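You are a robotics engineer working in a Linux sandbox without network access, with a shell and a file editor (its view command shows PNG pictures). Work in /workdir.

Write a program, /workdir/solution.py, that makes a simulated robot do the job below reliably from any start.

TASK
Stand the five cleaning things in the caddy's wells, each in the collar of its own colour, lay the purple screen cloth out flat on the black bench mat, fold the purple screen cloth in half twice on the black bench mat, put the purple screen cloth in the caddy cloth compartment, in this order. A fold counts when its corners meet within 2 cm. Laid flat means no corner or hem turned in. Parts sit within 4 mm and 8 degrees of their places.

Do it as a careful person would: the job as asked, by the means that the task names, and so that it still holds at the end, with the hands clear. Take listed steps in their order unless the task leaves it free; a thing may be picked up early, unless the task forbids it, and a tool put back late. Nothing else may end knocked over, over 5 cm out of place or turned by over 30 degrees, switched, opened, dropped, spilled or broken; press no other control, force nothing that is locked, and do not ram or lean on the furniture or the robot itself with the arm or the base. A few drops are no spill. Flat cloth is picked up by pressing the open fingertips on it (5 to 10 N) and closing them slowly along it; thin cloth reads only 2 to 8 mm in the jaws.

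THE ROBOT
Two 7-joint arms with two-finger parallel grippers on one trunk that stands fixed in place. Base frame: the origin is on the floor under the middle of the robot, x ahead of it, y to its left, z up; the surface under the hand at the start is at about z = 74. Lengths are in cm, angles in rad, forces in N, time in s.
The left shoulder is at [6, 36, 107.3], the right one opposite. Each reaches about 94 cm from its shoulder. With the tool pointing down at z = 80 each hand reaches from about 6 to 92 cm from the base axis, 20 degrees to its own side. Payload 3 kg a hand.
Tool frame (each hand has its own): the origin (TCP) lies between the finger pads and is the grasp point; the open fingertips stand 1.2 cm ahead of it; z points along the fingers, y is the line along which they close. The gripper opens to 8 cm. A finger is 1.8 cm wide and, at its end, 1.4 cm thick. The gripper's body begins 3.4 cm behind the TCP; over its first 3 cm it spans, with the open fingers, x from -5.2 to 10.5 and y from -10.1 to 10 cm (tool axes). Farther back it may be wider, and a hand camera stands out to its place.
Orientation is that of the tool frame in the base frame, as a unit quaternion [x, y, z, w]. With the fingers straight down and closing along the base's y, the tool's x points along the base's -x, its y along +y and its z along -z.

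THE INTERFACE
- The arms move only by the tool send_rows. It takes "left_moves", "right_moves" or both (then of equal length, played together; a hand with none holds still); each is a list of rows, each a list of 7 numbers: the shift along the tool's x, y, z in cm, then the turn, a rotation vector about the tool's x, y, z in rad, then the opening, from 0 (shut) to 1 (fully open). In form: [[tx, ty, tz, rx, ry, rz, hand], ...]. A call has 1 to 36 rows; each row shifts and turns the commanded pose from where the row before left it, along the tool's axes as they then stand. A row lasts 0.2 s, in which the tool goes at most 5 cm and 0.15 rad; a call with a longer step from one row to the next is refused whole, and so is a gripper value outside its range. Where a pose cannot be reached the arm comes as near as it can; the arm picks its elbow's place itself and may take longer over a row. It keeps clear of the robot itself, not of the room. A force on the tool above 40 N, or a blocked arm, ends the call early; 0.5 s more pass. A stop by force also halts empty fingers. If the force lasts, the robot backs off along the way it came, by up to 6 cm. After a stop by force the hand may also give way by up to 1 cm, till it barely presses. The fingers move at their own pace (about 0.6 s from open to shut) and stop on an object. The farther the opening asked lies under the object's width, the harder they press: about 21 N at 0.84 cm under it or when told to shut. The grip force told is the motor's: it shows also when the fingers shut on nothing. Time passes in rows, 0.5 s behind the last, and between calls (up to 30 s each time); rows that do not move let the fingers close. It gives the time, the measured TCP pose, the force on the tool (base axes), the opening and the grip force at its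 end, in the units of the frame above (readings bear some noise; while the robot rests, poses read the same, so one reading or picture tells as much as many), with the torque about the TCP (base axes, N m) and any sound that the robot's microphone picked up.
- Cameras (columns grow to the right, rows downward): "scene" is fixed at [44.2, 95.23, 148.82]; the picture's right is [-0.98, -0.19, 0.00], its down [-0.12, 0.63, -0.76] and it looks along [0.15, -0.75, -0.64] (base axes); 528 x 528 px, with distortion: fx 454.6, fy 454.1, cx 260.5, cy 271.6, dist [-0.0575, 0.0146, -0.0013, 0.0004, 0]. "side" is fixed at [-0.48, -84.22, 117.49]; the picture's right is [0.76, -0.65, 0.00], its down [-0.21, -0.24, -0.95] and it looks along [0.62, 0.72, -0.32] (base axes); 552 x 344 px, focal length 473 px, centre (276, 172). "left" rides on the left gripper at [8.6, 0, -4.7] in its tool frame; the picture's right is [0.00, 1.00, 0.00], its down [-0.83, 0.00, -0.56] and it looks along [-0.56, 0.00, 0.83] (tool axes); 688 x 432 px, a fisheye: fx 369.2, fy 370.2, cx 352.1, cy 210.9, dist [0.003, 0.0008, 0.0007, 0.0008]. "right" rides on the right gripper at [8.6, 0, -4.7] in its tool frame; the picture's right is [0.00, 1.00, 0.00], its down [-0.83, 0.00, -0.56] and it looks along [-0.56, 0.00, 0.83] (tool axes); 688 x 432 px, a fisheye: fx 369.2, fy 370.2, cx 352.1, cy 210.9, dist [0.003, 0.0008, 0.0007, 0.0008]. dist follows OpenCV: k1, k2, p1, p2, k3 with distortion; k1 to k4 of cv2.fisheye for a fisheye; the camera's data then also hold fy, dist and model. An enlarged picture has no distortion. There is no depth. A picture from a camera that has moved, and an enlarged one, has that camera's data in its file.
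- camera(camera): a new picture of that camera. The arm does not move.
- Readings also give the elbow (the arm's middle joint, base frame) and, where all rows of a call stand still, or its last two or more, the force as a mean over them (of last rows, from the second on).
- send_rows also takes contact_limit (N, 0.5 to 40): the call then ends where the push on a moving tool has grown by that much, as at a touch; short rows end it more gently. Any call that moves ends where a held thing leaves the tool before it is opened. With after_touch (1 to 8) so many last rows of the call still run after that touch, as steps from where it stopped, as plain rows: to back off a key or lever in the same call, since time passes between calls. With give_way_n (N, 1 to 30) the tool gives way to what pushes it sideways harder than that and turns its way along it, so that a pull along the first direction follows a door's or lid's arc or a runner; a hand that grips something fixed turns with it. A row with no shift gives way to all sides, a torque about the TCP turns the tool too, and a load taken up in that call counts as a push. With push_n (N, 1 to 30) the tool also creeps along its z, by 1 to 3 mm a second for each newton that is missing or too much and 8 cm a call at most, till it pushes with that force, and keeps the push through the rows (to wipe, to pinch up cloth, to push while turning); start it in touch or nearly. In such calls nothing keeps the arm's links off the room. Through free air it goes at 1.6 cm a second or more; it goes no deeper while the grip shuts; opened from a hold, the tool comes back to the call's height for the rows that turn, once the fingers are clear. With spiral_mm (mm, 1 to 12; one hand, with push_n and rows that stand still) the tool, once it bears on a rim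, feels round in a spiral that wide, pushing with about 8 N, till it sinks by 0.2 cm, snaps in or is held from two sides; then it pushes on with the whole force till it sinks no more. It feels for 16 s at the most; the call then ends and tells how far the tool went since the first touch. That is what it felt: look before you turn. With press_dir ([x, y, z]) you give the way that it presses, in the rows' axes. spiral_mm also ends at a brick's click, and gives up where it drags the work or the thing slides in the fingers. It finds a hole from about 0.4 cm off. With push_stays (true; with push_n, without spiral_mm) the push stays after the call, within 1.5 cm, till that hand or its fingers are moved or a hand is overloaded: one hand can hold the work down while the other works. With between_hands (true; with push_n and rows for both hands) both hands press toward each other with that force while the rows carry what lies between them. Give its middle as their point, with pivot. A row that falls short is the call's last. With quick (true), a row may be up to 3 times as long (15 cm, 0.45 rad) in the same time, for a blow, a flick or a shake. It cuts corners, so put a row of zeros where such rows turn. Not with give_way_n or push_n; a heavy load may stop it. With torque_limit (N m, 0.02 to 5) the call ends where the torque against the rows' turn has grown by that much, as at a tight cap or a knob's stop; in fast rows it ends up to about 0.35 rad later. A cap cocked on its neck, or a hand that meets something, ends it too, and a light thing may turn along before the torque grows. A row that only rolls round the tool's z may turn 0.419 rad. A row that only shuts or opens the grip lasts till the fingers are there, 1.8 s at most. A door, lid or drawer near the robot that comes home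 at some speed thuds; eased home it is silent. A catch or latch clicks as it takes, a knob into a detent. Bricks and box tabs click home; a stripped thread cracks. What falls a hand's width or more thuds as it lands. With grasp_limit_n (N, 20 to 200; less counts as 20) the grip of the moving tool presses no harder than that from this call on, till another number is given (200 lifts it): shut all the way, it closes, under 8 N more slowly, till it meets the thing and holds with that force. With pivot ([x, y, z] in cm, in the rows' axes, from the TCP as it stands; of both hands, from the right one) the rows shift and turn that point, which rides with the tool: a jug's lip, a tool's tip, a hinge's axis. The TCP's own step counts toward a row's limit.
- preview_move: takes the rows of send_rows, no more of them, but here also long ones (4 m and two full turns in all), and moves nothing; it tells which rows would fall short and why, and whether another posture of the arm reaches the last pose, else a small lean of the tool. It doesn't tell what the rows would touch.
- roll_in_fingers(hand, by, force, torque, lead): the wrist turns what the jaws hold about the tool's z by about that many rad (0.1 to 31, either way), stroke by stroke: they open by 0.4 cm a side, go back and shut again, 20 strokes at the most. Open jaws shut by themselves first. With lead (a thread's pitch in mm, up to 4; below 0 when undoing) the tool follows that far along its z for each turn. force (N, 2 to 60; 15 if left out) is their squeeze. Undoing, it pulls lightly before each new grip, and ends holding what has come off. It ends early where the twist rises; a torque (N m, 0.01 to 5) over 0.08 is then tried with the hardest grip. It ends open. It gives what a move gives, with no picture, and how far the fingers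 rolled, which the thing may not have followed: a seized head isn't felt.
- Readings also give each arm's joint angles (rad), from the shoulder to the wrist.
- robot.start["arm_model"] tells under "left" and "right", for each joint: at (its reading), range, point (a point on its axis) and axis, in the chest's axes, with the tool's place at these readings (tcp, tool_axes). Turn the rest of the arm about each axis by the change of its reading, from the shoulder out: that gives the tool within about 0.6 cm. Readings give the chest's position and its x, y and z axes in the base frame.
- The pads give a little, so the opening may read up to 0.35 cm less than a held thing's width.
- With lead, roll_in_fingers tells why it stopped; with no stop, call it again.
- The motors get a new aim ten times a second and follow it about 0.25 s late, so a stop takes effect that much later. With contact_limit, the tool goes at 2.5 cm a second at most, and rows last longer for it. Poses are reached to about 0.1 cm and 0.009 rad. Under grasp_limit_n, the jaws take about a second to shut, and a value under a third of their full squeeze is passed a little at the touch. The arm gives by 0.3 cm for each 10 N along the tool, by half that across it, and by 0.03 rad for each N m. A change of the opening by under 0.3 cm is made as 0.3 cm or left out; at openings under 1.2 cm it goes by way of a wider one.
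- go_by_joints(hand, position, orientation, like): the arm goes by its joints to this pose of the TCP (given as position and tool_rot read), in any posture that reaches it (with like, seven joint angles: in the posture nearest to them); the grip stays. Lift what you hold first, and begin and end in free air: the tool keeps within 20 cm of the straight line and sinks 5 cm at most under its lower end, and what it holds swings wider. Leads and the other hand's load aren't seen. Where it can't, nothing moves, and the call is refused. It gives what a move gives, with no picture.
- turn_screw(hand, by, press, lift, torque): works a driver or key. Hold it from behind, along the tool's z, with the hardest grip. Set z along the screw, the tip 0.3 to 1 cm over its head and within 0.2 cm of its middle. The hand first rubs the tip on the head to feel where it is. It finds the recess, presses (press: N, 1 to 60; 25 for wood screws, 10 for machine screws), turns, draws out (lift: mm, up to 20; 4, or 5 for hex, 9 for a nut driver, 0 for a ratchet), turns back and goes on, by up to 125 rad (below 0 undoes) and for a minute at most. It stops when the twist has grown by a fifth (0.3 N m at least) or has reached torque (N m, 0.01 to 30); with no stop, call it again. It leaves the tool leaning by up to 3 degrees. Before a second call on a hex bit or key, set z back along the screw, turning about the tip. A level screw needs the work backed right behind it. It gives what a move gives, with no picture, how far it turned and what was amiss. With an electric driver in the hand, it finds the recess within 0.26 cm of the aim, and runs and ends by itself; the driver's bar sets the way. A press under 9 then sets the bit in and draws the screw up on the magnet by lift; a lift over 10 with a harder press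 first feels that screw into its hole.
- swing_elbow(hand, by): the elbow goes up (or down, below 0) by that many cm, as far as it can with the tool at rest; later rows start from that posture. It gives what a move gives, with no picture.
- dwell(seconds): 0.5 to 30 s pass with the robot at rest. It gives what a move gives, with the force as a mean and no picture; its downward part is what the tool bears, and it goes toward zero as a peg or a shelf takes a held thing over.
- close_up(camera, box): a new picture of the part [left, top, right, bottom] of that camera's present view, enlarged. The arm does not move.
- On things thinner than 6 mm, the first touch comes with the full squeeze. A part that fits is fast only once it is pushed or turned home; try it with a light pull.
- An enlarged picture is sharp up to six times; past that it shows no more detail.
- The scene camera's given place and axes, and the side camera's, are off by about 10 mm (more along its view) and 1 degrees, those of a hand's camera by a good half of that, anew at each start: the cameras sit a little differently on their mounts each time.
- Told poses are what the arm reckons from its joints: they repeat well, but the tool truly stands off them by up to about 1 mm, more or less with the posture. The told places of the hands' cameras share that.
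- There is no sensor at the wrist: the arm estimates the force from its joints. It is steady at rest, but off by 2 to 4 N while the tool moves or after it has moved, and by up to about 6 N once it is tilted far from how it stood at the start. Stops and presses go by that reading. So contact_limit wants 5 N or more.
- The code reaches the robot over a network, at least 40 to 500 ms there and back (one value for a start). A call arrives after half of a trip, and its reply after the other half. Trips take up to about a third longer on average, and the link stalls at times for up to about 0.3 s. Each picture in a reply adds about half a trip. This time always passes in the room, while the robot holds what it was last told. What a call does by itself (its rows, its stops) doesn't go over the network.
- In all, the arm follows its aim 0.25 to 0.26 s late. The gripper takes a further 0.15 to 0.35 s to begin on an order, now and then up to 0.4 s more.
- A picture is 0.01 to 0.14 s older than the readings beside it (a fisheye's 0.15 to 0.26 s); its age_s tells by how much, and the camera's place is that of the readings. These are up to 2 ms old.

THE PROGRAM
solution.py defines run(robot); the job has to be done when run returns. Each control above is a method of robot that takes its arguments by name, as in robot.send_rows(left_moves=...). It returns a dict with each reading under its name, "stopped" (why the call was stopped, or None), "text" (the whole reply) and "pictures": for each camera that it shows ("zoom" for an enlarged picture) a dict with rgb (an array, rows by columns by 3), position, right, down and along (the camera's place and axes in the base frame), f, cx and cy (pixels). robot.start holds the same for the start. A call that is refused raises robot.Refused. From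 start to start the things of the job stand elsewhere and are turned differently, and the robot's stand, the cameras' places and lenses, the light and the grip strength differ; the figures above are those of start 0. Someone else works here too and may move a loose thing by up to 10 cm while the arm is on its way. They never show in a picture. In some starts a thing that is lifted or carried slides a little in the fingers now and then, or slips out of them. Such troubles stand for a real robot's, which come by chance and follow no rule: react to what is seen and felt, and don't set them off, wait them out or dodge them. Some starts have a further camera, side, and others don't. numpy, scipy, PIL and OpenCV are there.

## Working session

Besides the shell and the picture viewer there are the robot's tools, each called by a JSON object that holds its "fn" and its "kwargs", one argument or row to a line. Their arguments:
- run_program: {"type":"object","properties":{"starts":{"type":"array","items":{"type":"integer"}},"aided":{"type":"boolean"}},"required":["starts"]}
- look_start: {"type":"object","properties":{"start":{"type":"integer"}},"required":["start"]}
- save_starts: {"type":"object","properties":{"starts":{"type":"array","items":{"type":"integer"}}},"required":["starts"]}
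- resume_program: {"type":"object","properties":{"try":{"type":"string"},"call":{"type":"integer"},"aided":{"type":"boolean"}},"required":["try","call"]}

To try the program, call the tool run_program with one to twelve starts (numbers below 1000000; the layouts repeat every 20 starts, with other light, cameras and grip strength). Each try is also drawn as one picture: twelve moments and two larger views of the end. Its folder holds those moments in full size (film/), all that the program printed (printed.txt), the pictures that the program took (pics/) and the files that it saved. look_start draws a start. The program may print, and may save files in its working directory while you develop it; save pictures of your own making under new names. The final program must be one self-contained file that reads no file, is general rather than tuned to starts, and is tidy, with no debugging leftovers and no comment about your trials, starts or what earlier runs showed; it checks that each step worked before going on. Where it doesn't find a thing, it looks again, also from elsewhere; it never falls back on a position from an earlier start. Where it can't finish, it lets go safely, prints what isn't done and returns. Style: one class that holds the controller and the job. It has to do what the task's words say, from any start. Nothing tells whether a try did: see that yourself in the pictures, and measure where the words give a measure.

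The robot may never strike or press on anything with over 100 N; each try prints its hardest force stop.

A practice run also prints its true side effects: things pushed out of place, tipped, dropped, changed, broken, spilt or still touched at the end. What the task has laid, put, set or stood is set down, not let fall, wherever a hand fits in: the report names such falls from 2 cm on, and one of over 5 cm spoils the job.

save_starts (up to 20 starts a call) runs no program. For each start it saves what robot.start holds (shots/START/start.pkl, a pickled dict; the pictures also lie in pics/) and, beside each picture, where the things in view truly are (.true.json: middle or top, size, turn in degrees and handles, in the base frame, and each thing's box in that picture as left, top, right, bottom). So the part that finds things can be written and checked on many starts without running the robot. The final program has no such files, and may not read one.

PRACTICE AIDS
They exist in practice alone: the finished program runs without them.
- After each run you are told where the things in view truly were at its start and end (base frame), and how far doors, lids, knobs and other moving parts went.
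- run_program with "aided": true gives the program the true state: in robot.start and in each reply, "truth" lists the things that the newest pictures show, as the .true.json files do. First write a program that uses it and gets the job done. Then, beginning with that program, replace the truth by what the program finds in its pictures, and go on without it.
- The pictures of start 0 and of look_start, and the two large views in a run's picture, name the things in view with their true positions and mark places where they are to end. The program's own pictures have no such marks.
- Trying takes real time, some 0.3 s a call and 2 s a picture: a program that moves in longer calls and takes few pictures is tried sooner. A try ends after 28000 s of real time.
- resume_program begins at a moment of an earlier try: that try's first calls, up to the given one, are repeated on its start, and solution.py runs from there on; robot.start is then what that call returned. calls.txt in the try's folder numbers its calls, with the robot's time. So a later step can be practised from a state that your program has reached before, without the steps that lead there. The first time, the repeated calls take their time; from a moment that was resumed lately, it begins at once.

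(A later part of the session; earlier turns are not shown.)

View /workdir/v/a.png

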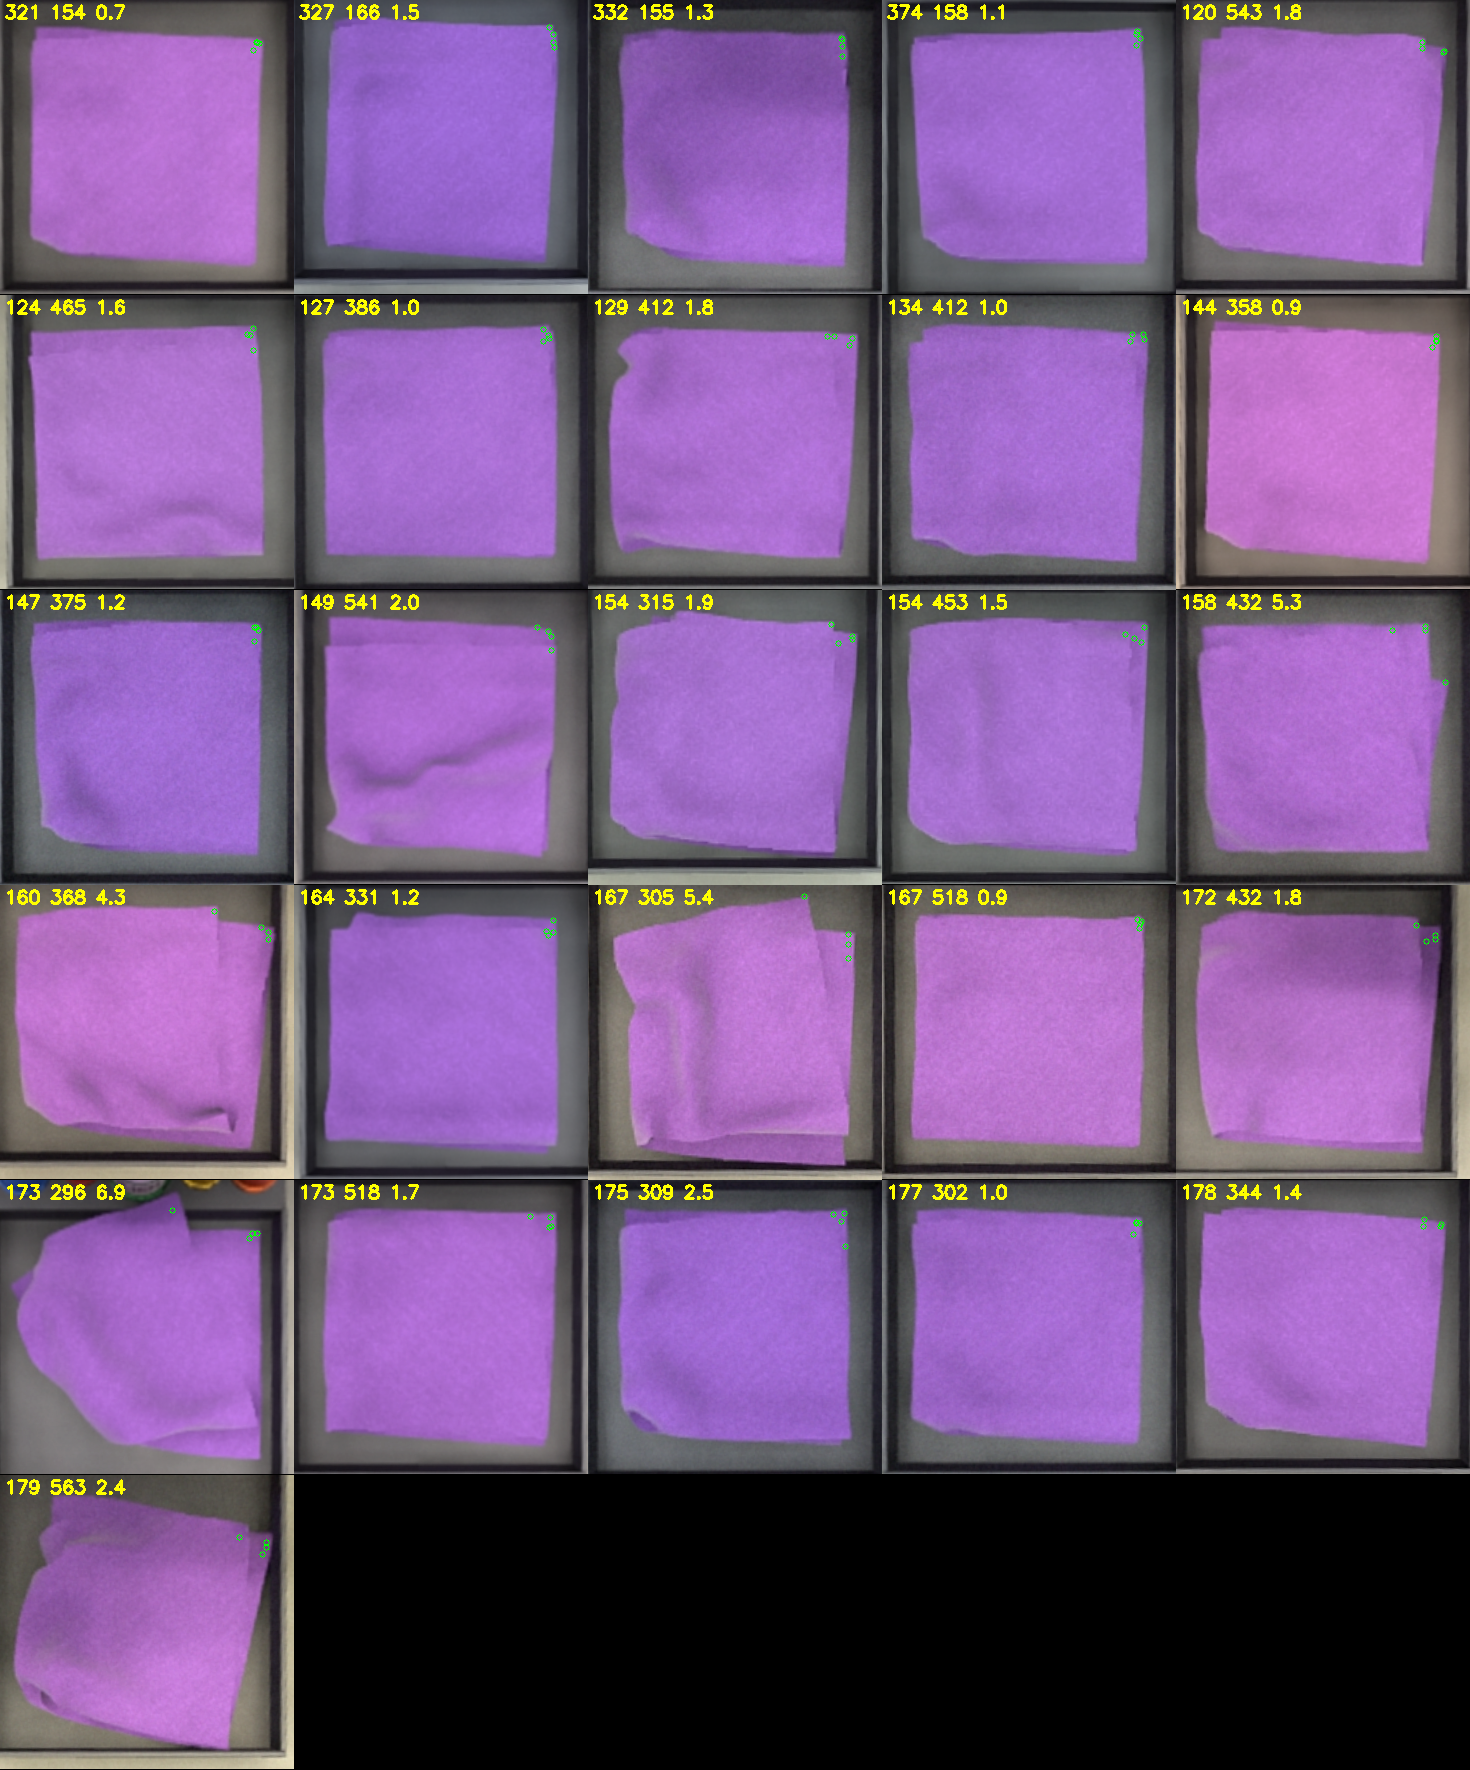

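```bash
cd /workdir && wc -l src/*.py && cat src/00_head.py src/10_geom.py src/20_motion.py
```

```text
   88 src/00_head.py
   51 src/10_geom.py
  153 src/20_motion.py
  173 src/30_camera.py
  190 src/40_things.py
  350 src/50_stock.py
  138 src/60_clothsee.py
  275 src/70_cloth.py
  162 src/80_fold.py
   35 src/90_run.py
 1615 total
"""Stock the screen-care caddy: five things into their wells, then spread, fold and stow the cloth."""
import re
from types import SimpleNamespace

import cv2
import numpy as np
from scipy import ndimage
from scipy.optimize import least_squares
from scipy.spatial.distance import cdist
from scipy.spatial.transform import Rotation

HANDS = ("left", "right")
SIDE = {"left": 1.0, "right": -1.0}
UP = np.array([0.0, 0.0, 1.0])
BENCH = 74.0                      # height of the bench top
TIP = 1.2                         # fingertips ahead of the TCP
HEEL = np.array([0.9, 0.0, TIP])  # the fingertips' edge on the camera's side, in the tool's axes
MAT = np.array([45.5, 58.0])      # depth and width of the bench mat
FRONT = 25.5                      # from the mat's middle to the bench's front edge
WALL = 31.5                       # from the mat's middle to the wall behind the bench
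EDGES = ((0, -1), (0, 1), (1, -1), (1, 1))

COLLAR_TOP = 77.1
WELL_FLOOR = 74.5
WELL_ROW = 9.85                   # from the caddy's middle to its row of wells
CADDY = np.array([25.6, 20.0])
COMPARTMENT = -2.6                # from the caddy's middle to that of its cloth compartment

# The five things, in the order in which the hand still fits in between them. hue and spread are
# in degrees; shape lists (height, radius) from the foot up and is coloured up to `painted`, above
# which it is light (cap 1) or dark (cap -1); grip is the height at which the left hand, which has to
# fit in between the wells, and the right hand hold the thing, and width its width there; well is the
# place of its well along the row and collar the collar's radius.
THINGS = {
    "green polish jar": SimpleNamespace(
        hue=142, spread=45, pale=0.2, shape=[(0, 1.88), (4.3, 1.88), (5.8, 1.9)],
        heel=0.2, label=(1.6, 3.9), painted=4.4, cap=1, grip=(5.0, 4.0), width=3.8, well=-0.17, collar=2.06),
    "yellow swab tube": SimpleNamespace(
        hue=43, spread=11, pale=0.42, shape=[(0, 1.13), (6.9, 1.13), (8.0, 1.15)],
        heel=0.17, label=(3.5, 5.7), painted=6.8, cap=1, grip=(7.4, 6.0), width=2.3, well=-4.23, collar=1.36),
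    "red screen brush": SimpleNamespace(
        hue=1, spread=10, pale=0.42, shape=[(0, 0.92), (5.3, 0.92), (5.6, 0.82), (6.6, 0.82), (8.0, 1.05), (9.0, 0.5)],
        heel=0.17, label=(0, 0), painted=5.68, cap=1, grip=(7.7, 7.7), width=2.1, well=3.61, collar=1.16),
    "orange dust blower": SimpleNamespace(
        hue=19, spread=8, pale=0.45,
        shape=[(0, 1.32), (3.5, 1.32), (4.6, 1.69), (6.2, 1.69), (7.7, 0.6), (7.75, 0.48), (10.4, 0.22)],
        heel=0.17, label=(0, 0), painted=7.7, cap=-1, grip=(9.2, 9.2), width=0.9, well=-7.76, collar=1.6),
    "blue screen spray": SimpleNamespace(
        hue=221, spread=11, pale=0.45,
        shape=[(0, 1.58), (7.5, 1.58), (8.5, 0.97), (9.7, 0.95), (9.75, 0.63), (11.0, 0.63)],
        heel=0.17, label=(3.2, 5.5), painted=8.47, cap=1, grip=(9.8, 9.8), width=1.9, well=7.39, collar=1.8),
}
CLOTH = 31.4                      # side of the square cloth
PRESS = 7.0                       # with which the fingertips pinch it up
CELL = 0.2                        # of the maps of the cloth
CLOTH_STEPS = ("lay the cloth out flat", "fold it in half", "fold it in half again", "put it in its compartment")
PURPLE = SimpleNamespace(hue=279, spread=28, pale=0.2)

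# Points inside a gripper's body, its camera and its wrist, in the tool's axes.
HAND_BODY = np.array([[x, y, z] for x in (-2, 2) for y in np.linspace(-8.5, 8.5, 6) for z in (-5, -9)]
                     + [[8.6, 0, -5], [6, 0, -9], [-5, 0, -12], [2, 0, -14], [-2, 0, -19], [2, 0, -19]], float)

Unfinished = RuntimeError           # raised where a step cannot be completed


class Job:
    """The arm controller, the vision and the steps of the job."""

    def __init__(self, robot):
        self.robot = robot
        self.state = dict(robot.start)
        self.shoulder = {h: np.add(self.state["chest position"], self.state["arm_model"][h]["point"][0]) for h in HANDS}
        self.opening = {h: min(1.0, self.state[h + "_grip_width"] / 8) for h in HANDS}
        self.drift = {h: 0.0 for h in HANDS}
        self.mount = {h: np.zeros(6) for h in HANDS}
        self.balance = {h: np.ones(3) for h in HANDS}
        self.mat = None
        self.caddy = None
        self.seen = {}
        self.last_place = {}
        self.misses = 0
        self.held = None
        self.stocked = []
        self.stage = 0
        self.ways = []
        self.cloth_place = None
        self.heap = np.zeros((0, 3))

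    # ------------------------------------------------------------------ geometry

    @staticmethod
    def check(condition, trouble):
        if not condition:
            raise Unfinished(trouble)

    @staticmethod
    def unit(v):
        v = np.asarray(v, float)
        return v / np.maximum(np.linalg.norm(v, axis=-1, keepdims=True), 1e-9)

    @staticmethod
    def heading(degrees):
        return np.array([np.cos(np.radians(degrees)), np.sin(np.radians(degrees))])

    @staticmethod
    def bearing(v):
        return float(np.degrees(np.arctan2(v[1], v[0])))

    @staticmethod
    def wrap(degrees, period=360.0):
        return (degrees + period / 2) % period - period / 2

    @staticmethod
    def tool(yaw=0.0, pitch=0.0, roll=0.0):
        """Tool axes for a stance. At zero the fingers point down and close along y, with the camera
        on the robot's side; pitch leans the fingers away from the camera, roll leans them along y."""
        turn = Rotation.from_euler("ZYX", [yaw, -pitch, roll], degrees=True).as_matrix()
        return turn @ np.diag([-1.0, 1.0, -1.0])

    @classmethod
    def placed(cls, frame, x, y):
        """Base coordinates of a point given in a level frame (x, y, turn in degrees)."""
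        along = cls.heading(frame[2])
        return np.asarray(frame[:2]) + np.multiply.outer(x, along) + np.multiply.outer(y, [-along[1], along[0]])

    def on_mat(self, x, y):
        return self.placed(self.mat, x, y)

    @classmethod
    def within(cls, frame, points, half):
        """Which points lie in a rectangle that reaches half (x, y) to either side of a frame's origin."""
        local = cls.placed([0, 0, -frame[2]], *(np.asarray(points)[..., :2] - frame[:2]).T)
        return np.all(np.abs(local) < half, axis=-1)

    @staticmethod
    def at_height(points, height):
        points = np.asarray(points, float)[..., :2]
        return np.concatenate([points, np.full_like(points[..., :1], height)], -1)

    # ------------------------------------------------------------------ arms

    def call(self, name, **arguments):
        try:
            reply = getattr(self.robot, name)(**arguments)
        except self.robot.Refused as refusal:
            raise Unfinished(f"the robot refused a call ({refusal})") from refusal
        self.state.update(reply)
        return reply

    def position(self, hand):
        return np.array(self.state[hand + "_position"], float)

    def orientation(self, hand):
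        return Rotation.from_quat(self.state[hand + "_tool_rot"]).as_matrix()

    def width(self, hand):
        return float(self.state[hand + "_grip_width"])

    def force(self, hand):
        return np.array(self.state[hand + "_wrist_force"], float)

    def azimuth(self, hand, position):
        return self.bearing(np.asarray(position)[:2] - self.shoulder[hand][:2])

    def stance(self, hand):
        """The tool's (yaw, pitch, roll), with the yaw counted as far as the wrist is wound."""
        axes = self.orientation(hand) @ np.diag([-1.0, 1.0, -1.0])
        yaw, pitch, roll = Rotation.from_matrix(axes).as_euler("ZYX", degrees=True)
        wound = self.azimuth(hand, self.position(hand)) + SIDE[hand] * np.degrees(self.state[hand + "_joint angles"][6])
        return np.array([wound + self.wrap(yaw - wound), -pitch, roll])

    def easy_yaw(self, hand, position, yaw, period=360.0):
        """The yaw, counted in whole periods, that is nearest to the middle of the wrist's range."""
        middle = self.azimuth(hand, position) - SIDE[hand] * 45
        return middle + self.wrap(yaw - middle, period)

    def reaches(self, hand, position, stance, margin=0.0):
        """Whether the arm is long enough for this pose and its wrist turns that far."""
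        along = self.tool(*stance)[:, 2]
        flange = np.asarray(position) - 20.7 * along - self.shoulder[hand]
        ahead = flange @ along
        stretch = np.hypot(ahead, np.linalg.norm(flange - ahead * along) - 8.8)
        wound = SIDE[hand] * (stance[0] - self.azimuth(hand, position))
        return 23.3 < stretch < 70.6 - margin and -195 < wound < 105

    def track(self, step, turn, paths):
        """Each hand's (position, stance, opening) row by row along waypoints of that form, from where it is.
        None, or an item left out, keeps the former value."""
        tracks = {h: [(self.position(h), self.stance(h), self.opening[h])] for h in HANDS}
        for k in range(max(len(path) for path in paths.values())):
            now, goal, count = {h: tracks[h][-1] for h in HANDS}, {}, 1
            for h in HANDS:
                path = paths.get(h, [(None,)])
                position, stance, opening = (*path[min(k, len(path) - 1)], None, None)[:3]
                goal[h] = (now[h][0] if position is None else np.array(position, float),
                           now[h][1] if stance is None else np.array([*stance, 0.0, 0.0][:3]),
                           now[h][2] if opening is None else float(np.clip(opening, 0, 1)))
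                swing = np.abs(goal[h][1] - now[h][1])
                needed = max(np.linalg.norm(goal[h][0] - now[h][0]) / step, np.hypot(swing[1], swing[0] + swing[2]) / turn)
                count = max(count, int(np.ceil(needed - 1e-6)))
            for h in HANDS:
                positions, stances = (np.linspace(now[h][i], goal[h][i], count + 1)[1:] for i in (0, 1))
                tracks[h] += [(position, stance, goal[h][2]) for position, stance in zip(positions, stances)]
        return tracks

    def move(self, step=3.8, turn=7.0, rest=0, options=None, **paths):
        """Lead one or both hands through waypoints; returns why the arm stopped early, or None."""
        tracks = {h: [(position, self.tool(*stance), opening) for position, stance, opening in track + track[-1:] * rest]
                  for h, track in self.track(step, turn, paths).items()}
        gaps = [cdist(*(position + HAND_BODY @ axes.T for position, axes, _ in poses)).min() for poses in zip(*tracks.values())]
        self.check(min(gaps) > min(6.0, gaps[0] - 0.3), "the hands would have met")
        done, misses = 0, 0
        while done < len(gaps) - 1:
            rows = {h: self.rows(h, tracks[h][done + 1:done + 37]) for h in paths}
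            if misses > 4 or any(np.linalg.norm(r[0][:3]) > 4.95 or np.linalg.norm(r[0][3:6]) > 0.149 for r in rows.values()):
                return "out of reach"
            if self.send(rows, **(options or {})):
                return self.state["stopped"]
            short = re.search(r"out of reach.*?row (\d+)", self.state["text"])
            done, misses = done + (int(short[1]) if short else 36), misses + bool(short)
        for hand in [] if options else paths:
            self.raise_elbow(hand)
        return None

    def rows(self, hand, poses):
        """The rows that take a hand from where it is through poses (position, axes, opening)."""
        starts = [(self.position(hand), self.orientation(hand)), *poses]
        return [[*((position - start[0]) @ start[1]).tolist(), *Rotation.from_matrix(start[1].T @ axes).as_rotvec().tolist(), opening]
                for start, (position, axes, opening) in zip(starts, poses)]

    def send(self, rows, **options):
        """Play rows for one or both hands; returns why they were stopped, or None."""
        self.opening.update({h: r[-1][6] for h, r in rows.items()})
        return self.call("send_rows", **{h + "_moves": r for h, r in rows.items()}, **options)["stopped"]

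    def go(self, hand, position, stance=None, opening=None, **how):
        return self.move(**{hand: [(position, stance, opening)]}, **how)

    def arrived(self, hand, position, stance, within):
        off = Rotation.from_matrix(self.orientation(hand).T @ self.tool(*stance)).magnitude()
        return np.linalg.norm(self.position(hand) - position) < within and off < 0.005 + within / 10

    def settle(self, hand, position, stance):
        """Close the last millimetres to a pose; returns whether the arm got there."""
        for _ in range(3):
            if not self.arrived(hand, position, stance, 0.07):
                self.go(hand, position, stance, step=1.0)
        return self.arrived(hand, position, stance, 0.2)

    def travel(self, hand, position, stance, opening=None, level=92.0):
        """Go to a pose by a way that stays above everything on the bench."""
        here = self.position(hand)
        level = max(min(here[2], position[2]), min(level, max(here[2], position[2])), 89.0)
        path = [(self.at_height(here, level),)] if here[2] < level - 0.5 else []
        path += [(self.at_height(position, max(level, position[2])), stance, opening)]
        path += [(position,)] if position[2] < level - 1e-6 else []
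        return self.move(rest=1, **{hand: path})

    def repose(self, name, **arguments):
        """Ask for a change of posture, which the robot may refuse; returns whether it was made."""
        try:
            return not self.call(name, **arguments)["stopped"]
        except Unfinished:
            return False

    def raise_elbow(self, hand):
        """Swing the elbow back up where it has drifted aside."""
        drift = abs(self.state[hand + "_joint angles"][2])
        if drift > max(0.5, self.drift[hand] + 0.25) and self.position(hand)[2] > 77.0:
            self.repose("swing_elbow", hand=hand, by=10.0)
            self.drift[hand] = abs(self.state[hand + "_joint angles"][2])
        self.drift[hand] = min(self.drift[hand], drift)

    def twist(self, hand):
        """How far the upper arm or the forearm is rolled out of the arm's plain posture."""
        angles = np.abs(self.state[hand + "_joint angles"])
        return max(angles[2], 0.7 * angles[4])

    def park(self, hand, opening=1.0):
        """Take a hand up and aside, and give its arm the plain posture."""
        place = np.array([max(self.mat[0] - 22, 42), SIDE[hand] * 40, 104.0])
        if np.linalg.norm(self.position(hand) - place) > 2:
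            self.travel(hand, place, (0, 0), opening)
        if self.twist(hand) > 0.35:
            self.repose("go_by_joints", hand=hand, position=place.tolist(), orientation=[0.0, 1.0, 0.0, 0.0],
                        like=[0.0, -0.35, 0.0, 2.5, 0.0, 1.0, 0.0])

    def use(self, hand):
        """Get an empty hand ready for work, with the other one out of its way."""
        self.park(HANDS[hand == "left"])
        if self.twist(hand) > 1.1:
            self.park(hand)
```

```bash
cd /workdir && cat src/70_cloth.py
```

```text
    # ------------------------------------------------------------------ handling the cloth

    def spot(self, depth, across=0.0, height=BENCH):
        """A point at a depth from the bench's front edge, across from the lane that both hands reach well."""
        return self.at_height(self.on_mat(depth - FRONT, np.clip(-self.mat[1] - 2, -8.0, 4.0) + across), height)

    def leaning(self, yaw, lean, toward):
        """The stance at a yaw in which the fingers lean toward a bearing."""
        return (yaw, *(lean * self.heading(toward - yaw)))

    def pose_at(self, hand, position, yaw):
        """A position with the stance at this yaw that leans least and still reaches it."""
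        stances = [self.leaning(yaw, lean, self.azimuth(hand, position)) for lean in (0, 4, -4, 8, -8, 12, -12, 16, 20)]
        return np.array(position, float), next((s for s in stances if self.reaches(hand, position, s, 0.7)), stances[0])

    def can_take(self, hand, corner, hem):
        """Whether a corner lies on the bench where a hand, in line with one of its hems, gets both fingertips onto it."""
        point = self.at_height(corner.tip + 3 * corner.inward, BENCH + 2)
        position, stance = self.pose_at(hand, point, self.easy_yaw(hand, point, self.bearing(corner.edges[hem])))
        return corner.tip[0] > self.spot(0.5)[0] and self.reaches(hand, position, stance, 0.7) and abs(stance[2]) < 5

    def overlook(self, hand, point, height=40.0):
        """The cloth's outline, seen from nearly straight above a point, or None."""
        for pitch in (-25, -15, -5, 5, 15):
            sight = self.heading(pitch + 27)
            eye = self.at_height(point, BENCH) + height * np.array([-sight[1], 0, sight[0]])
            position = eye - self.tool(0, pitch) @ [8.6, 0, -4.7]
            if self.reaches(hand, position, (0, pitch), 1.0):
                break
        self.travel(hand, position, (0, pitch), 0.2)
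        return self.cloth_shape(self.look(hand))

    def find_cloth(self, height=46.0):
        """The cloth's outline, looked for first where it was left and then all over the bench."""
        for place in (self.cloth_place, self.spot(21), self.on_mat(-3, -41), self.on_mat(-3, 35)):
            shape = None
            for _ in range(0 if place is None else 3):
                hand = "left" if place[1] > self.spot(21, 6)[1] else "right"
                self.use(hand)
                shape = self.overlook(hand, place, height)
                if not shape or shape.sure.mean() > 0.99:
                    break
                place, height = shape.middle, 46.0
            if shape:
                self.cloth_place = shape.middle
                return shape
        raise Unfinished("the cloth was not found")

    def has_cloth(self, *hands):
        return all(0.07 < self.width(hand) < 1.5 and self.opening[hand] == 0 for hand in hands)

    def apart(self):
        return float(np.linalg.norm(self.position("left") - self.position("right")))

    def hover(self, poses, gap):
        """Bring one or both hands over their poses; two of them turn before they come near each other."""
        if len(poses) == 2:
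            self.move(**{h: [(self.at_height(p, 92.0) + [0, SIDE[h] * max(17 - abs(p[1] - self.spot(0)[1]), 0), 0], s, gap / 8)]
                         for h, (p, s) in poses.items()})
        self.move(**{h: [(self.at_height(p, 89.0), s, gap / 8)] for h, (p, s) in poses.items()})

    def touch(self, poses, gap, force):
        """Set the fingertips of one or both hands, gap apart, down on the cloth."""
        self.move(step=2.0, **{h: [(self.at_height(p, BENCH + 4.8), s, gap / 8)] for h, (p, s) in poses.items()})
        self.check(all(self.arrived(h, self.at_height(p, BENCH + 4.8), s, 0.6) for h, (p, s) in poses.items()),
                   "a hand did not reach the cloth")
        self.move(step=0.8, options={"contact_limit": 8}, **{h: [(self.at_height(p, BENCH + TIP + 0.65),)] for h, (p, _) in poses.items()})
        self.send({h: [[0.0] * 6 + [gap / 8]] * 2 for h in poses}, push_n=force)

    def gather(self, hands, gap, toward):
        """Close the pressed fingertips slowly; the finger on the side `toward` stays in place."""
        for _ in range(3):
            gaps = np.r_[gap, np.arange(gap - 0.4, 1.3, -0.4), [g for g in (0.9, 0.45) if g < gap], [0.0] * 4]
            ways = {h: self.at_height(toward, 0.0) @ self.orientation(h) / 2 for h in hands}
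            rows = {h: [[*(ways[h] * shut).tolist(), 0.0, 0.0, 0.0, g / 8] for g, shut in zip(gaps, -np.diff(np.r_[gap, gaps]))]
                    for h in hands}
            if not self.send(rows, push_n=PRESS):
                return
            gap = max(0.0, *(self.width(h) for h in hands))

    def nip(self, hands, gap, toward=(0.0, 0.0)):
        """Gather the cloth under the pressed fingertips and lift it a little; returns whether the hands hold it."""
        self.gather(hands, gap, toward)
        self.move(step=0.6, rest=1, **{h: [(self.position(h) + 1.3 * UP, None, 0.0)] for h in hands})
        if self.has_cloth(*hands):
            return True
        self.release(*hands)
        return False

    def pinch(self, poses, gap, toward=(0.0, 0.0)):
        self.touch(poses, gap, PRESS)
        return self.nip(poses, gap, toward)

    def lift_off(self, *hands):
        self.move(step=2.0, **{h: [(self.at_height(self.position(h), max(89.0, self.position(h)[2])),)] for h in hands})

    def release(self, *hands, gap=4.0):
        """Open the fingers where they are and lift them off."""
        self.move(rest=3, **{h: [(None, None, gap / 8)] for h in hands})
        self.lift_off(*hands)

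    def take(self, hand, corner, hem, along=1.3, across=3.2, gap=4.0):
        """Pinch the cloth at a corner, a little along one of its hems, closing along the other."""
        for attempt in range(3):
            yaw = self.easy_yaw(hand, corner.tip, self.bearing(corner.edges[hem]))
            if not -185 < SIDE[hand] * (yaw - self.azimuth(hand, corner.tip)) < 95:
                yaw -= 180 * np.sign(yaw)
            self.travel(hand, *self.pose_at(hand, self.at_height(corner.tip, 89.0), yaw), 0.2)
            shape = self.cloth_shape(self.look(hand))
            self.check(shape and cdist([corner.tip], shape.points).min() < 2.0, "the cloth's corner was not where it had been seen")
            corner = min((c for c in shape.corners if np.linalg.norm(c.tip - corner.tip) < 2.5), key=lambda c: c.flaw, default=corner)
            yaw += self.wrap(self.bearing(corner.edges[hem]) - yaw, 180)
            point = corner.tip + (along + 0.3 * attempt) * corner.edges[hem] + (across + 0.5 * attempt) * corner.edges[1 - hem]
            if self.pinch({hand: self.pose_at(hand, self.at_height(point, BENCH + 2), yaw)}, gap + 0.8 * attempt):
                return
        raise Unfinished("the cloth's corner could not be pinched")

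    def tow(self, step=2.5, **paths):
        """Lead the held cloth along a path for each hand."""
        self.check(not self.move(step=step, rest=1, **paths) and self.has_cloth(*paths), "the cloth was lost on the way")

    def lead(self, hand, points, yaw, step=2.5):
        """Lead the cloth with one hand through points given as (depth, across, height)."""
        self.tow(step, **{hand: [self.pose_at(hand, self.spot(*point), yaw) for point in points]})

    def lead_both(self, points, apart, yaws=(-90, 90), step=2.5):
        """The same with both hands side by side; the points are for the middle between them."""
        self.tow(step, **{hand: [self.pose_at(hand, self.spot(depth, across + SIDE[hand] * apart / 2, height), yaw)
                                 for depth, across, height in points] for hand, yaw in zip(HANDS, yaws)})

    def pause(self):
        """Let the hanging cloth come to rest."""
        self.call("dwell", seconds=1.5)

    def stretch(self, most):
        """Draw the hands apart until the cloth between them is taut; returns how far apart they are."""
        self.go("left", self.position("left") + [0, max(most - self.apart(), 0.1), 0], step=0.25, options={"contact_limit": 5})
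        return self.apart()

    def let_down(self):
        """Lower whatever cloth the hands still hold onto the mat, let go, and take the hands away."""
        hands = [hand for hand in HANDS if self.has_cloth(hand)]
        if hands:
            middle = np.mean([self.position(hand) for hand in hands], axis=0)
            if middle[2] > 80 or middle[0] < self.spot(3)[0]:
                goal = self.spot(18, 0, 78.5)
                shifts = [self.at_height(goal, max(middle[2], 86.0)) - middle, goal - middle]
                self.move(step=2.5, **{hand: [(self.position(hand) + shift,) for shift in shifts] for hand in hands})
                self.cloth_place = goal[:2]
            self.release(*hands)
        self.part()

    def part(self):
        """Lift both hands and take them to their own sides."""
        self.lift_off(*HANDS)
        if self.apart() < 34:
            self.move(**{h: [(self.position(h) + [0, SIDE[h] * 14, 3],)] for h in HANDS})

    # ------------------------------------------------------------------ laying the cloth out

    def toss(self, shape, attempt):
        """Take the cloth up at one place and trail it out on the mat, so that the corner farthest from there lies
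        free. Returns that corner."""
        reach = shape.points - shape.middle
        farthest = np.argmax(np.linalg.norm(reach, axis=1)) + attempt * len(reach) // 4
        point = shape.middle + reach[farthest % len(reach)] * (0.55 if attempt and self.within(self.mat, shape.middle, MAT / 2) else 0.0)
        hand = "right" if self.reaches("right", self.at_height(point, BENCH + TIP), (0, 0), 0.5) else "left"
        self.use(hand)
        pose = self.pose_at(hand, self.at_height(point, BENCH + 3.5), 0)
        self.travel(hand, self.at_height(pose[0], 90.0), pose[1], 0.75)
        self.go(hand, pose[0], step=1.0, options={"contact_limit": 6})
        self.move(rest=3, **{hand: [(None, None, 0.0)]})
        self.check(self.has_cloth(hand) or self.pinch({hand: pose}, 5.0), "the cloth could not be taken up")
        self.cloth_place = self.spot(19, -6)[:2]
        start = -34 if hand == "right" else -10
        self.tow(3.0, **{hand: [self.pose_at(hand, point, 0) for point in (self.at_height(pose[0], 112.0), self.spot(19, start, 114.0))]})
        self.pause()
        self.lead(hand, [(19, start, 106.0), (19, 5, 80.0), (19, 11, 78.0)], 0, 3.0)
        self.release(hand)
        self.use("right")
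        return self.free_corner("right", self.spot(21, -10), -90)

    def free_corner(self, hand, point, way):
        shape = self.overlook(hand, point)
        self.check(shape, "the cloth was not where it had been laid")
        return self.trailing(shape, self.heading(way))

    def hold_across(self, first):
        """Get two opposite corners into the hands: trailed by one, the cloth shows the other at its end."""
        self.use("right")
        self.take("right", first, 1)
        self.cloth_place = self.spot(17, -16)[:2]
        across = self.position("right")[1] - self.spot(0)[1]
        self.lead("right", [(19, across / 2, 100.0), (17, 7, 121.0)], 135, 3.5)
        self.pause()
        self.lead("right", [(17, 7, 118.5), (17, -2, 114.5), (17, -12, 109.0), (17, -35, 83.0), (17, -42, 77.5)], 135, 3.0)
        corner = self.free_corner("left", self.spot(17, -6), 90)
        self.check(np.linalg.norm(corner.tip - self.position("right")[:2]) > 33.0, "the opposite corner did not lie free")
        self.take("left", corner, 1, 1.5, 6.5)

    def hold_along(self):
        """Trail the cloth by its diagonal, which shows a third corner, and move the left hand to that one."""
        yaws = (self.stance("left")[0] + self.wrap(-45 - self.stance("left")[0], 180), 135)
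        near = max(4.0, 36.0 - self.spot(0)[0])
        self.cloth_place = self.spot(near + 18)[:2]
        self.lead_both([(17, -10, 96.0), (near + 4, -1, 103.0)], np.clip(self.apart() - 4, 24, 28), yaws, 3.0)
        apart = self.stretch(40.0) - 1.2
        self.check(apart > 31.0, "the cloth was not held by opposite corners")
        self.pause()
        self.lead_both([(near + depth, -1, height) for depth, height in ((0, 102.0), (0, 98.5), (6, 95.5), (11, 91.5), (23, 80.0), (27, 78.0))],
                       apart, yaws)
        self.release("left")
        self.go("right", None, self.leaning(135, 24, 80))
        corner = self.free_corner("left", self.spot(near + 14), 195)
        hem = self.position("right")[:2] - corner.tip
        self.check(21 < np.linalg.norm(hem) < 32, "no neighbouring corner lay free")
        self.take("left", corner, int(np.argmax(corner.edges @ hem)))

    def take_hem(self, ends):
        """Take two neighbouring corners, one in each hand, and turn the hem between them across the bench."""
        self.use("right")
        for hand, corner, other in (("right", ends[1], ends[0]), ("left", ends[0], ends[1])):
            self.take(hand, corner, int(np.argmax(corner.edges @ (other.tip - corner.tip))))
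        line, middle = self.bearing(ends[0].tip - ends[1].tip), (self.position("left") + self.position("right")) / 2
        middles = np.linspace(self.at_height(middle, 92.0), self.spot(22, 0, 98.0), 6)
        self.tow_pair([self.pair(middle, turned, 25.0, 0, (12, 12)) for middle, turned in zip(middles, np.linspace(line, 90, 6))], 2.5)

    def lay(self):
        """Lay the cloth down toward the robot. Where enough of it lies on the mat, the hem that was held
        is let go over the bench's edge, where it unfolds."""
        self.cloth_place = self.spot(19)[:2]
        self.lead_both([(22, 0, 98.0), (20, 0, 109.0)], np.clip(self.apart() - 2, 21, 22), step=3.0)
        apart = self.stretch(28.5) - 0.7
        self.check(apart > 22.0, "the cloth was not held by the ends of a hem")
        self.pause()
        self.lead_both([(34, 0, 109.0), (34, 0, 105.5), (27, 0, 102.0), (21, 0, 97.5), (6, 0, 82.0)], apart, step=2.0)
        view = self.look("left")
        band = [self.spot(depth, across) for depth in (17, 18, 19) for across in range(-9, 10)]
        self.check(np.mean(self.sample(self.coloured(view, PURPLE), self.project(view, band))) > 0.7, "the cloth did not hang open")
        self.lead_both([(5, 0, 81.0), (-3, 0, 77.5)], apart, step=2.0)
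        self.release(*HANDS)
        self.use("right")
        shape = self.overlook("right", self.spot(15), 42.0)
        self.check(shape, "the cloth was not where it had been laid")
        self.draw_back(self.rectangle(shape))

    def draw_back(self, box):
        """Press on the cloth's far side and slide it back from the bench's edge onto the mat, which smooths it."""
        points = ndimage.gaussian_filter1d(box.shape.points, 2, axis=0, mode="wrap")
        places = {h: points[np.argmax(points @ [1.0, SIDE[h]])] - [2.4, SIDE[h] * 2.8] for h in HANDS}
        spread = places["left"] - places["right"]
        if spread[1] < 22.5 or abs(spread[0]) > 8:
            far = np.median(points[points[:, 0] > points[:, 0].max() - 2], axis=0)
            places = {"left" if far[1] > self.spot(0)[1] else "right": far + 4 * self.unit(box.shape.middle - far)}
            self.use(*places)
        poses = {h: self.pose_at(h, self.at_height(place, BENCH + 2), -SIDE[h] * 30) for h, place in places.items()}
        self.hover(poses, 0.0)
        self.touch(poses, 0.0, 6.5)
        goals = {h: self.pose_at(h, [self.spot(35.0)[0], *self.position(h)[1:]], -SIDE[h] * 30) for h in poses}
        self.move(step=0.7, rest=1, options={"push_n": 6.5}, **{h: [goal] for h, goal in goals.items()})
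        self.part()
        self.cloth_place = self.spot(22)[:2]

    def smooth(self, box):
        """Brush the corners that are curled in outward with a shut fingertip."""
        for tip in box.tips[box.gaps > 0.75]:
            hand, out = "left" if tip[1] > box.middle[1] else "right", self.unit(tip - box.middle)
            yaw = self.wrap(self.bearing(out) + SIDE[hand] * 20, 180) - SIDE[hand] * 20
            end, stance = self.pose_at(hand, self.at_height(tip, BENCH + TIP + 0.4), yaw)
            start = end - 7.0 * self.at_height(out, 0.0)
            self.use(hand)
            self.travel(hand, start + 3 * UP, stance, 0.0)
            self.move(step=0.4, rest=2, options={"contact_limit": 8}, **{hand: [(start,), (end,)]})
            self.lift_off(hand)
```

```bash
cd /workdir && cat src/80_fold.py src/90_run.py
```

```text
    # ------------------------------------------------------------------ folding and stowing the cloth

    def pair(self, middle, line, apart, lean=0.0, splay=(0.0, 0.0)):
        """Poses of two hands that hold a fold whose line runs from the right hand to the left one. Both lean
        their fingers by lean to the left of that line, and by splay toward each other."""
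        return {h: (middle + SIDE[h] * apart / 2 * self.at_height(self.heading(line), 0.0),
                    (line - 90 - SIDE[h] * 90, pitch, -SIDE[h] * lean)) for h, pitch in zip(HANDS, splay)}

    def tow_pair(self, pairs, step=1.5):
        self.tow(step, **{h: [pair[h] for pair in pairs] for h in HANDS})

    def withdraw(self):
        """Let go of a fold and draw the fingers out along it before they are lifted, so that they take nothing along."""
        line = self.unit(self.position("left") - self.position("right"))
        self.move(rest=3, **{h: [(self.position(h) + 0.3 * UP, None, 3.0 / 8)] for h in HANDS})
        self.move(step=1.0, **{h: [(self.position(h) + SIDE[h] * 3.5 * line + UP,)] for h in HANDS})
        self.lift_off(*HANDS)

    def fold_once(self, box):
        """Lift the flat cloth by the line across its middle and draw it, doubled, over the bench's edge onto the mat."""
        line = self.bearing(box.leftward)
        poses = {h: (self.side(box, SIDE[h] * box.leftward) - SIDE[h] * 2.0 * box.leftward, (line - 90 - SIDE[h] * 90, 0, 0))
                 for h in HANDS}
        self.hover(poses, 4.5)
        self.check(self.pinch(poses, 4.5), "the cloth's sides could not be pinched")
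        apart, middle = self.apart(), (self.position("left") + self.position("right")) / 2
        self.tow_pair([self.pair(self.at_height(middle, 93.0), line, apart)])
        self.draw_over_edge(apart, -3.0, max(21.5, 58.5 - self.spot(0)[0]))

    def draw_over_edge(self, apart, start, end, splay=(0.0, 0.0)):
        """Lower a hanging fold before the bench and draw it over the edge onto the mat, from one depth to
        another, so that its own weight keeps both halves smooth."""
        way = ((start, 93.0, 10), (start, 83.0, 12), (5, 77.5, 12), (9, 76.3, 22), (end, 76.0, 22))
        self.tow_pair([self.pair(self.spot(depth, 0, height), self.mat[2] + 90, apart, lean, splay) for depth, height, lean in way])
        self.withdraw()
        self.cloth_place = self.spot(end - 6.5)[:2]

    def push_back(self, hem, inward, force):
        """Push the upper layer back from the open hem with the pressed fingertips, until their heels are over the
        lower layer. Where that one comes along, both are slid back and False is returned."""
        start, depths = self.position("right"), []
        for _ in range(4):
            heel = self.position("right") + self.orientation("right") @ HEEL
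            depths.append((self.hem_depth(self.look("right"), hem, inward), (heel[:2] - hem) @ inward))
            missing, moved = depths[-1][0] + 0.5 - depths[-1][1], np.subtract(depths[-1], depths[0])
            if missing < 0.15:
                return True
            if len(depths) > 3 or moved[0] > 0.75 * moved[1] + 0.1:
                break
            goal = self.position("right") + min(missing, 1.6) * self.at_height(inward, 0.0)
            self.move(step=0.3, rest=1, options={"push_n": force}, right=[(None,), (goal,)])
        self.go("right", self.at_height(start, self.position("right")[2]), step=0.3, rest=1, options={"push_n": force})
        self.go("right", self.position("right") + 3 * UP, step=1.0)
        return False

    def stand_on_lower_layer(self, box):
        """Rock the right hand's fingertips onto the lower hem of the folded cloth, as a pinch holds only the layer
        that it stands on; the upper one then rides on it."""
        hem, line = self.side(box, -box.inward), self.bearing(box.inward)
        self.use("right")
        self.hover({"right": (hem, (line, -2.5, 0))}, 4.5)
        for depth, force in ((0.05, 5), (0.4, 3.5), (0.9, 4)):
            self.touch({"right": (hem + depth * box.inward, (line, -2.5, 0))}, 4.5, force)
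            if self.push_back(hem, box.inward, force):
                heel = self.position("right") + self.orientation("right") @ HEEL
                self.move(turn=3.0, rest=2, options={"push_n": 5},
                          right=[(heel - self.tool(line, pitch) @ HEEL, (line, pitch, 0)) for pitch in (6, 12, 18)])
                return
        raise Unfinished("the lower layer could not be bared")

    def fold_again(self, box):
        """Lift the folded strip by the line across its middle and draw it, doubled again, onto the mat."""
        line = self.bearing(box.inward)
        self.stand_on_lower_layer(box)
        crease = {"left": (self.side(box, box.inward) - 1.3 * box.inward, (line - 180, 10, 0))}
        self.hover(crease, 4.5)
        self.touch(crease, 4.5, PRESS)
        self.check(self.nip(HANDS, 4.5), "the folded cloth could not be pinched")
        apart, middle = self.apart(), (self.position("left") + self.position("right")) / 2
        self.tow_pair([self.pair(self.at_height(middle, 93.0), turned, apart, 0, (10, 15)) for turned in np.linspace(line + 10, 90, 9)])
        self.draw_over_edge(apart, max(-5.5, 27.0 - self.spot(0)[0]), 21.5, (10, 15))
        self.part()

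    def in_compartment(self, across, height):
        return self.at_height(self.placed(self.caddy, COMPARTMENT, across), height)

    def grip_roll(self, place, lean):
        """Pinch the packet's last fold, leaning so that one finger runs on the mat and the other stands on the cloth."""
        shape = self.overlook("left", place, 30.0)
        self.check(shape and self.form(self.rectangle(shape), 1.0) == 3, "the packet no longer lay as it was left")
        box = self.rectangle(shape)
        poses = {"left": (self.side(box, box.inward) + (lean / 15 - 0.7) * box.inward, (self.bearing(box.inward) - 90, 0, -lean))}
        self.hover(poses, 4.0)
        return self.pinch(poses, 4.0, -box.inward)

    def stow(self, box):
        """Grip the packet by its last fold and trail it round, over the caddy's wall, into the compartment."""
        self.locate_caddy()
        self.check(any(self.grip_roll(box.middle, lean) for lean in (8, 13, 5, 10)), "the packet could not be gripped")
        start, yaw = self.position("left"), self.caddy[2]
        bend = [(self.at_height(start + [ahead, aside, 0], height), (yaw + turned - 90, 0, -12))
                for ahead, aside, height, turned in ((1.5, 0, 79.0, 0), (4, 2, 80.0, 22), (5, 6, 80.5, 48), (4.5, 11, 81.0, 72))]
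        run = [(self.in_compartment(across, height), (yaw, 0, -12)) for across, height in ((-14, 81.3), (-8, 82.0), (2, 79.0), (7.3, 77.0))]
        self.tow(1.2, left=bend + run)
        self.go("left", self.in_compartment(6.5, 77.0), None, 0.2, rest=3)
        self.lift_off("left")
        self.cloth_place = self.in_compartment(0, BENCH)[:2]

    def shown(self, box, slack):
        """How many of the cloth's steps look done."""
        if self.within([*self.in_compartment(0, BENCH)[:2], self.caddy[2]], box.shape.points, 10.2).all():
            square = 15.0 < box.size.min() and box.size.max() < 18.2 + slack and box.filled > 0.89 - slack / 20
            return 4 if square and max(self.waviness(box, -way) for way in (box.inward, box.leftward)) < 1.15 + slack else 0
        form = self.form(box, slack) if self.within(self.mat, box.shape.points, MAT / 2 + 0.2).all() else 0
        return form if form < 3 or self.neat(box, slack) else 0

    def next_step(self, box, tried):
        """The step that follows from how the cloth lies, or None where it has to be laid out anew."""
        flat = self.form(box, 1.5) == 1
        depths = box.shape.points[:, 0] - self.spot(0)[0]
        if depths.min() < (2.8 if flat else 0.8) and depths.max() < (36 if flat else 33) and tried.count(self.draw_back) < 2:
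            return self.draw_back
        if flat and box.gaps.max() > (0.8, 1.1, np.inf)[tried.count(self.smooth)]:
            return self.smooth
        step = (None, self.fold_once, self.fold_again, self.stow)[self.stage]
        return step if tried.count(step) < 2 else None

    def spread(self, shape, attempt):
        """Lay the cloth out: by a whole hem where one shows, else from a free corner, else from a heap.
        Neither of the first two is tried more than a few times running."""
        ends = self.hem_ends(shape) if shape.area > 450 and self.ways.count("hem") < 3 else None
        corner = self.best_corner(shape) if attempt and self.ways.count("corner") < 3 else None
        self.ways = [*self.ways[-2:], "hem" if ends else "corner" if corner else "heap"]
        if ends:
            self.take_hem(ends)
        else:
            self.hold_across(corner or self.toss(shape, attempt))
            self.hold_along()
        self.lay()

    def do_cloth(self):
        """Look at the cloth and do what follows from how it lies, until it is stowed."""
        attempts, tried, step = 0, [], None
        while True:
            box = self.rectangle(self.find_cloth(34.0 if step in (self.fold_once, self.fold_again, self.stow) else 46.0))
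            shown = self.shown(box, np.clip(0.06 * (attempts - 5), 0.0, 0.8))
            self.stage = shown if shown <= self.stage + 1 else 0
            if self.stage == len(CLOTH_STEPS):
                return
            step = self.next_step(box, tried)
            self.check(step or attempts < 30, "the cloth did not come to lie as it should")
            try:
                if step:
                    tried.append(step)
                    step(box)
                else:
                    attempts, tried, self.stage = attempts + 1, [], 0
                    self.spread(box.shape, attempts - 1)
            except Unfinished as trouble:
                print(f"Trying again, as {trouble}.")
                self.let_down()

    # ------------------------------------------------------------------ the job

    def work(self):
        self.survey()
        self.find_things()
        self.stock_caddy()
        self.cloth_place = self.heap[:, :2].mean(0) if len(self.heap) else None
        self.do_cloth()
        self.heap = np.zeros((0, 3))
        self.locate_caddy()
        self.stock_caddy()
        for hand in HANDS:
            self.park(hand)

    def give_up(self, trouble):
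        """Tell what is not done, put down whatever is held and take the hands away."""
        undone = [f"stand the {name} in its well" for name in THINGS if name not in self.stocked] + list(CLOTH_STEPS[self.stage:])
        print(f"Stopped because {trouble}. Not done: {'; '.join(undone) or 'the last look at the caddy'}.")
        try:
            if self.held and self.holding(self.held.hand, self.held):
                self.set_down(self.held.hand, self.held)
            self.let_down()
            for hand in HANDS:
                self.park(hand)
        except Unfinished as further:
            print(f"The hands could not be taken away: {further}.")


def run(robot):
    job = Job(robot)
    try:
        job.work()
    except Unfinished as trouble:
        job.give_up(trouble)
```

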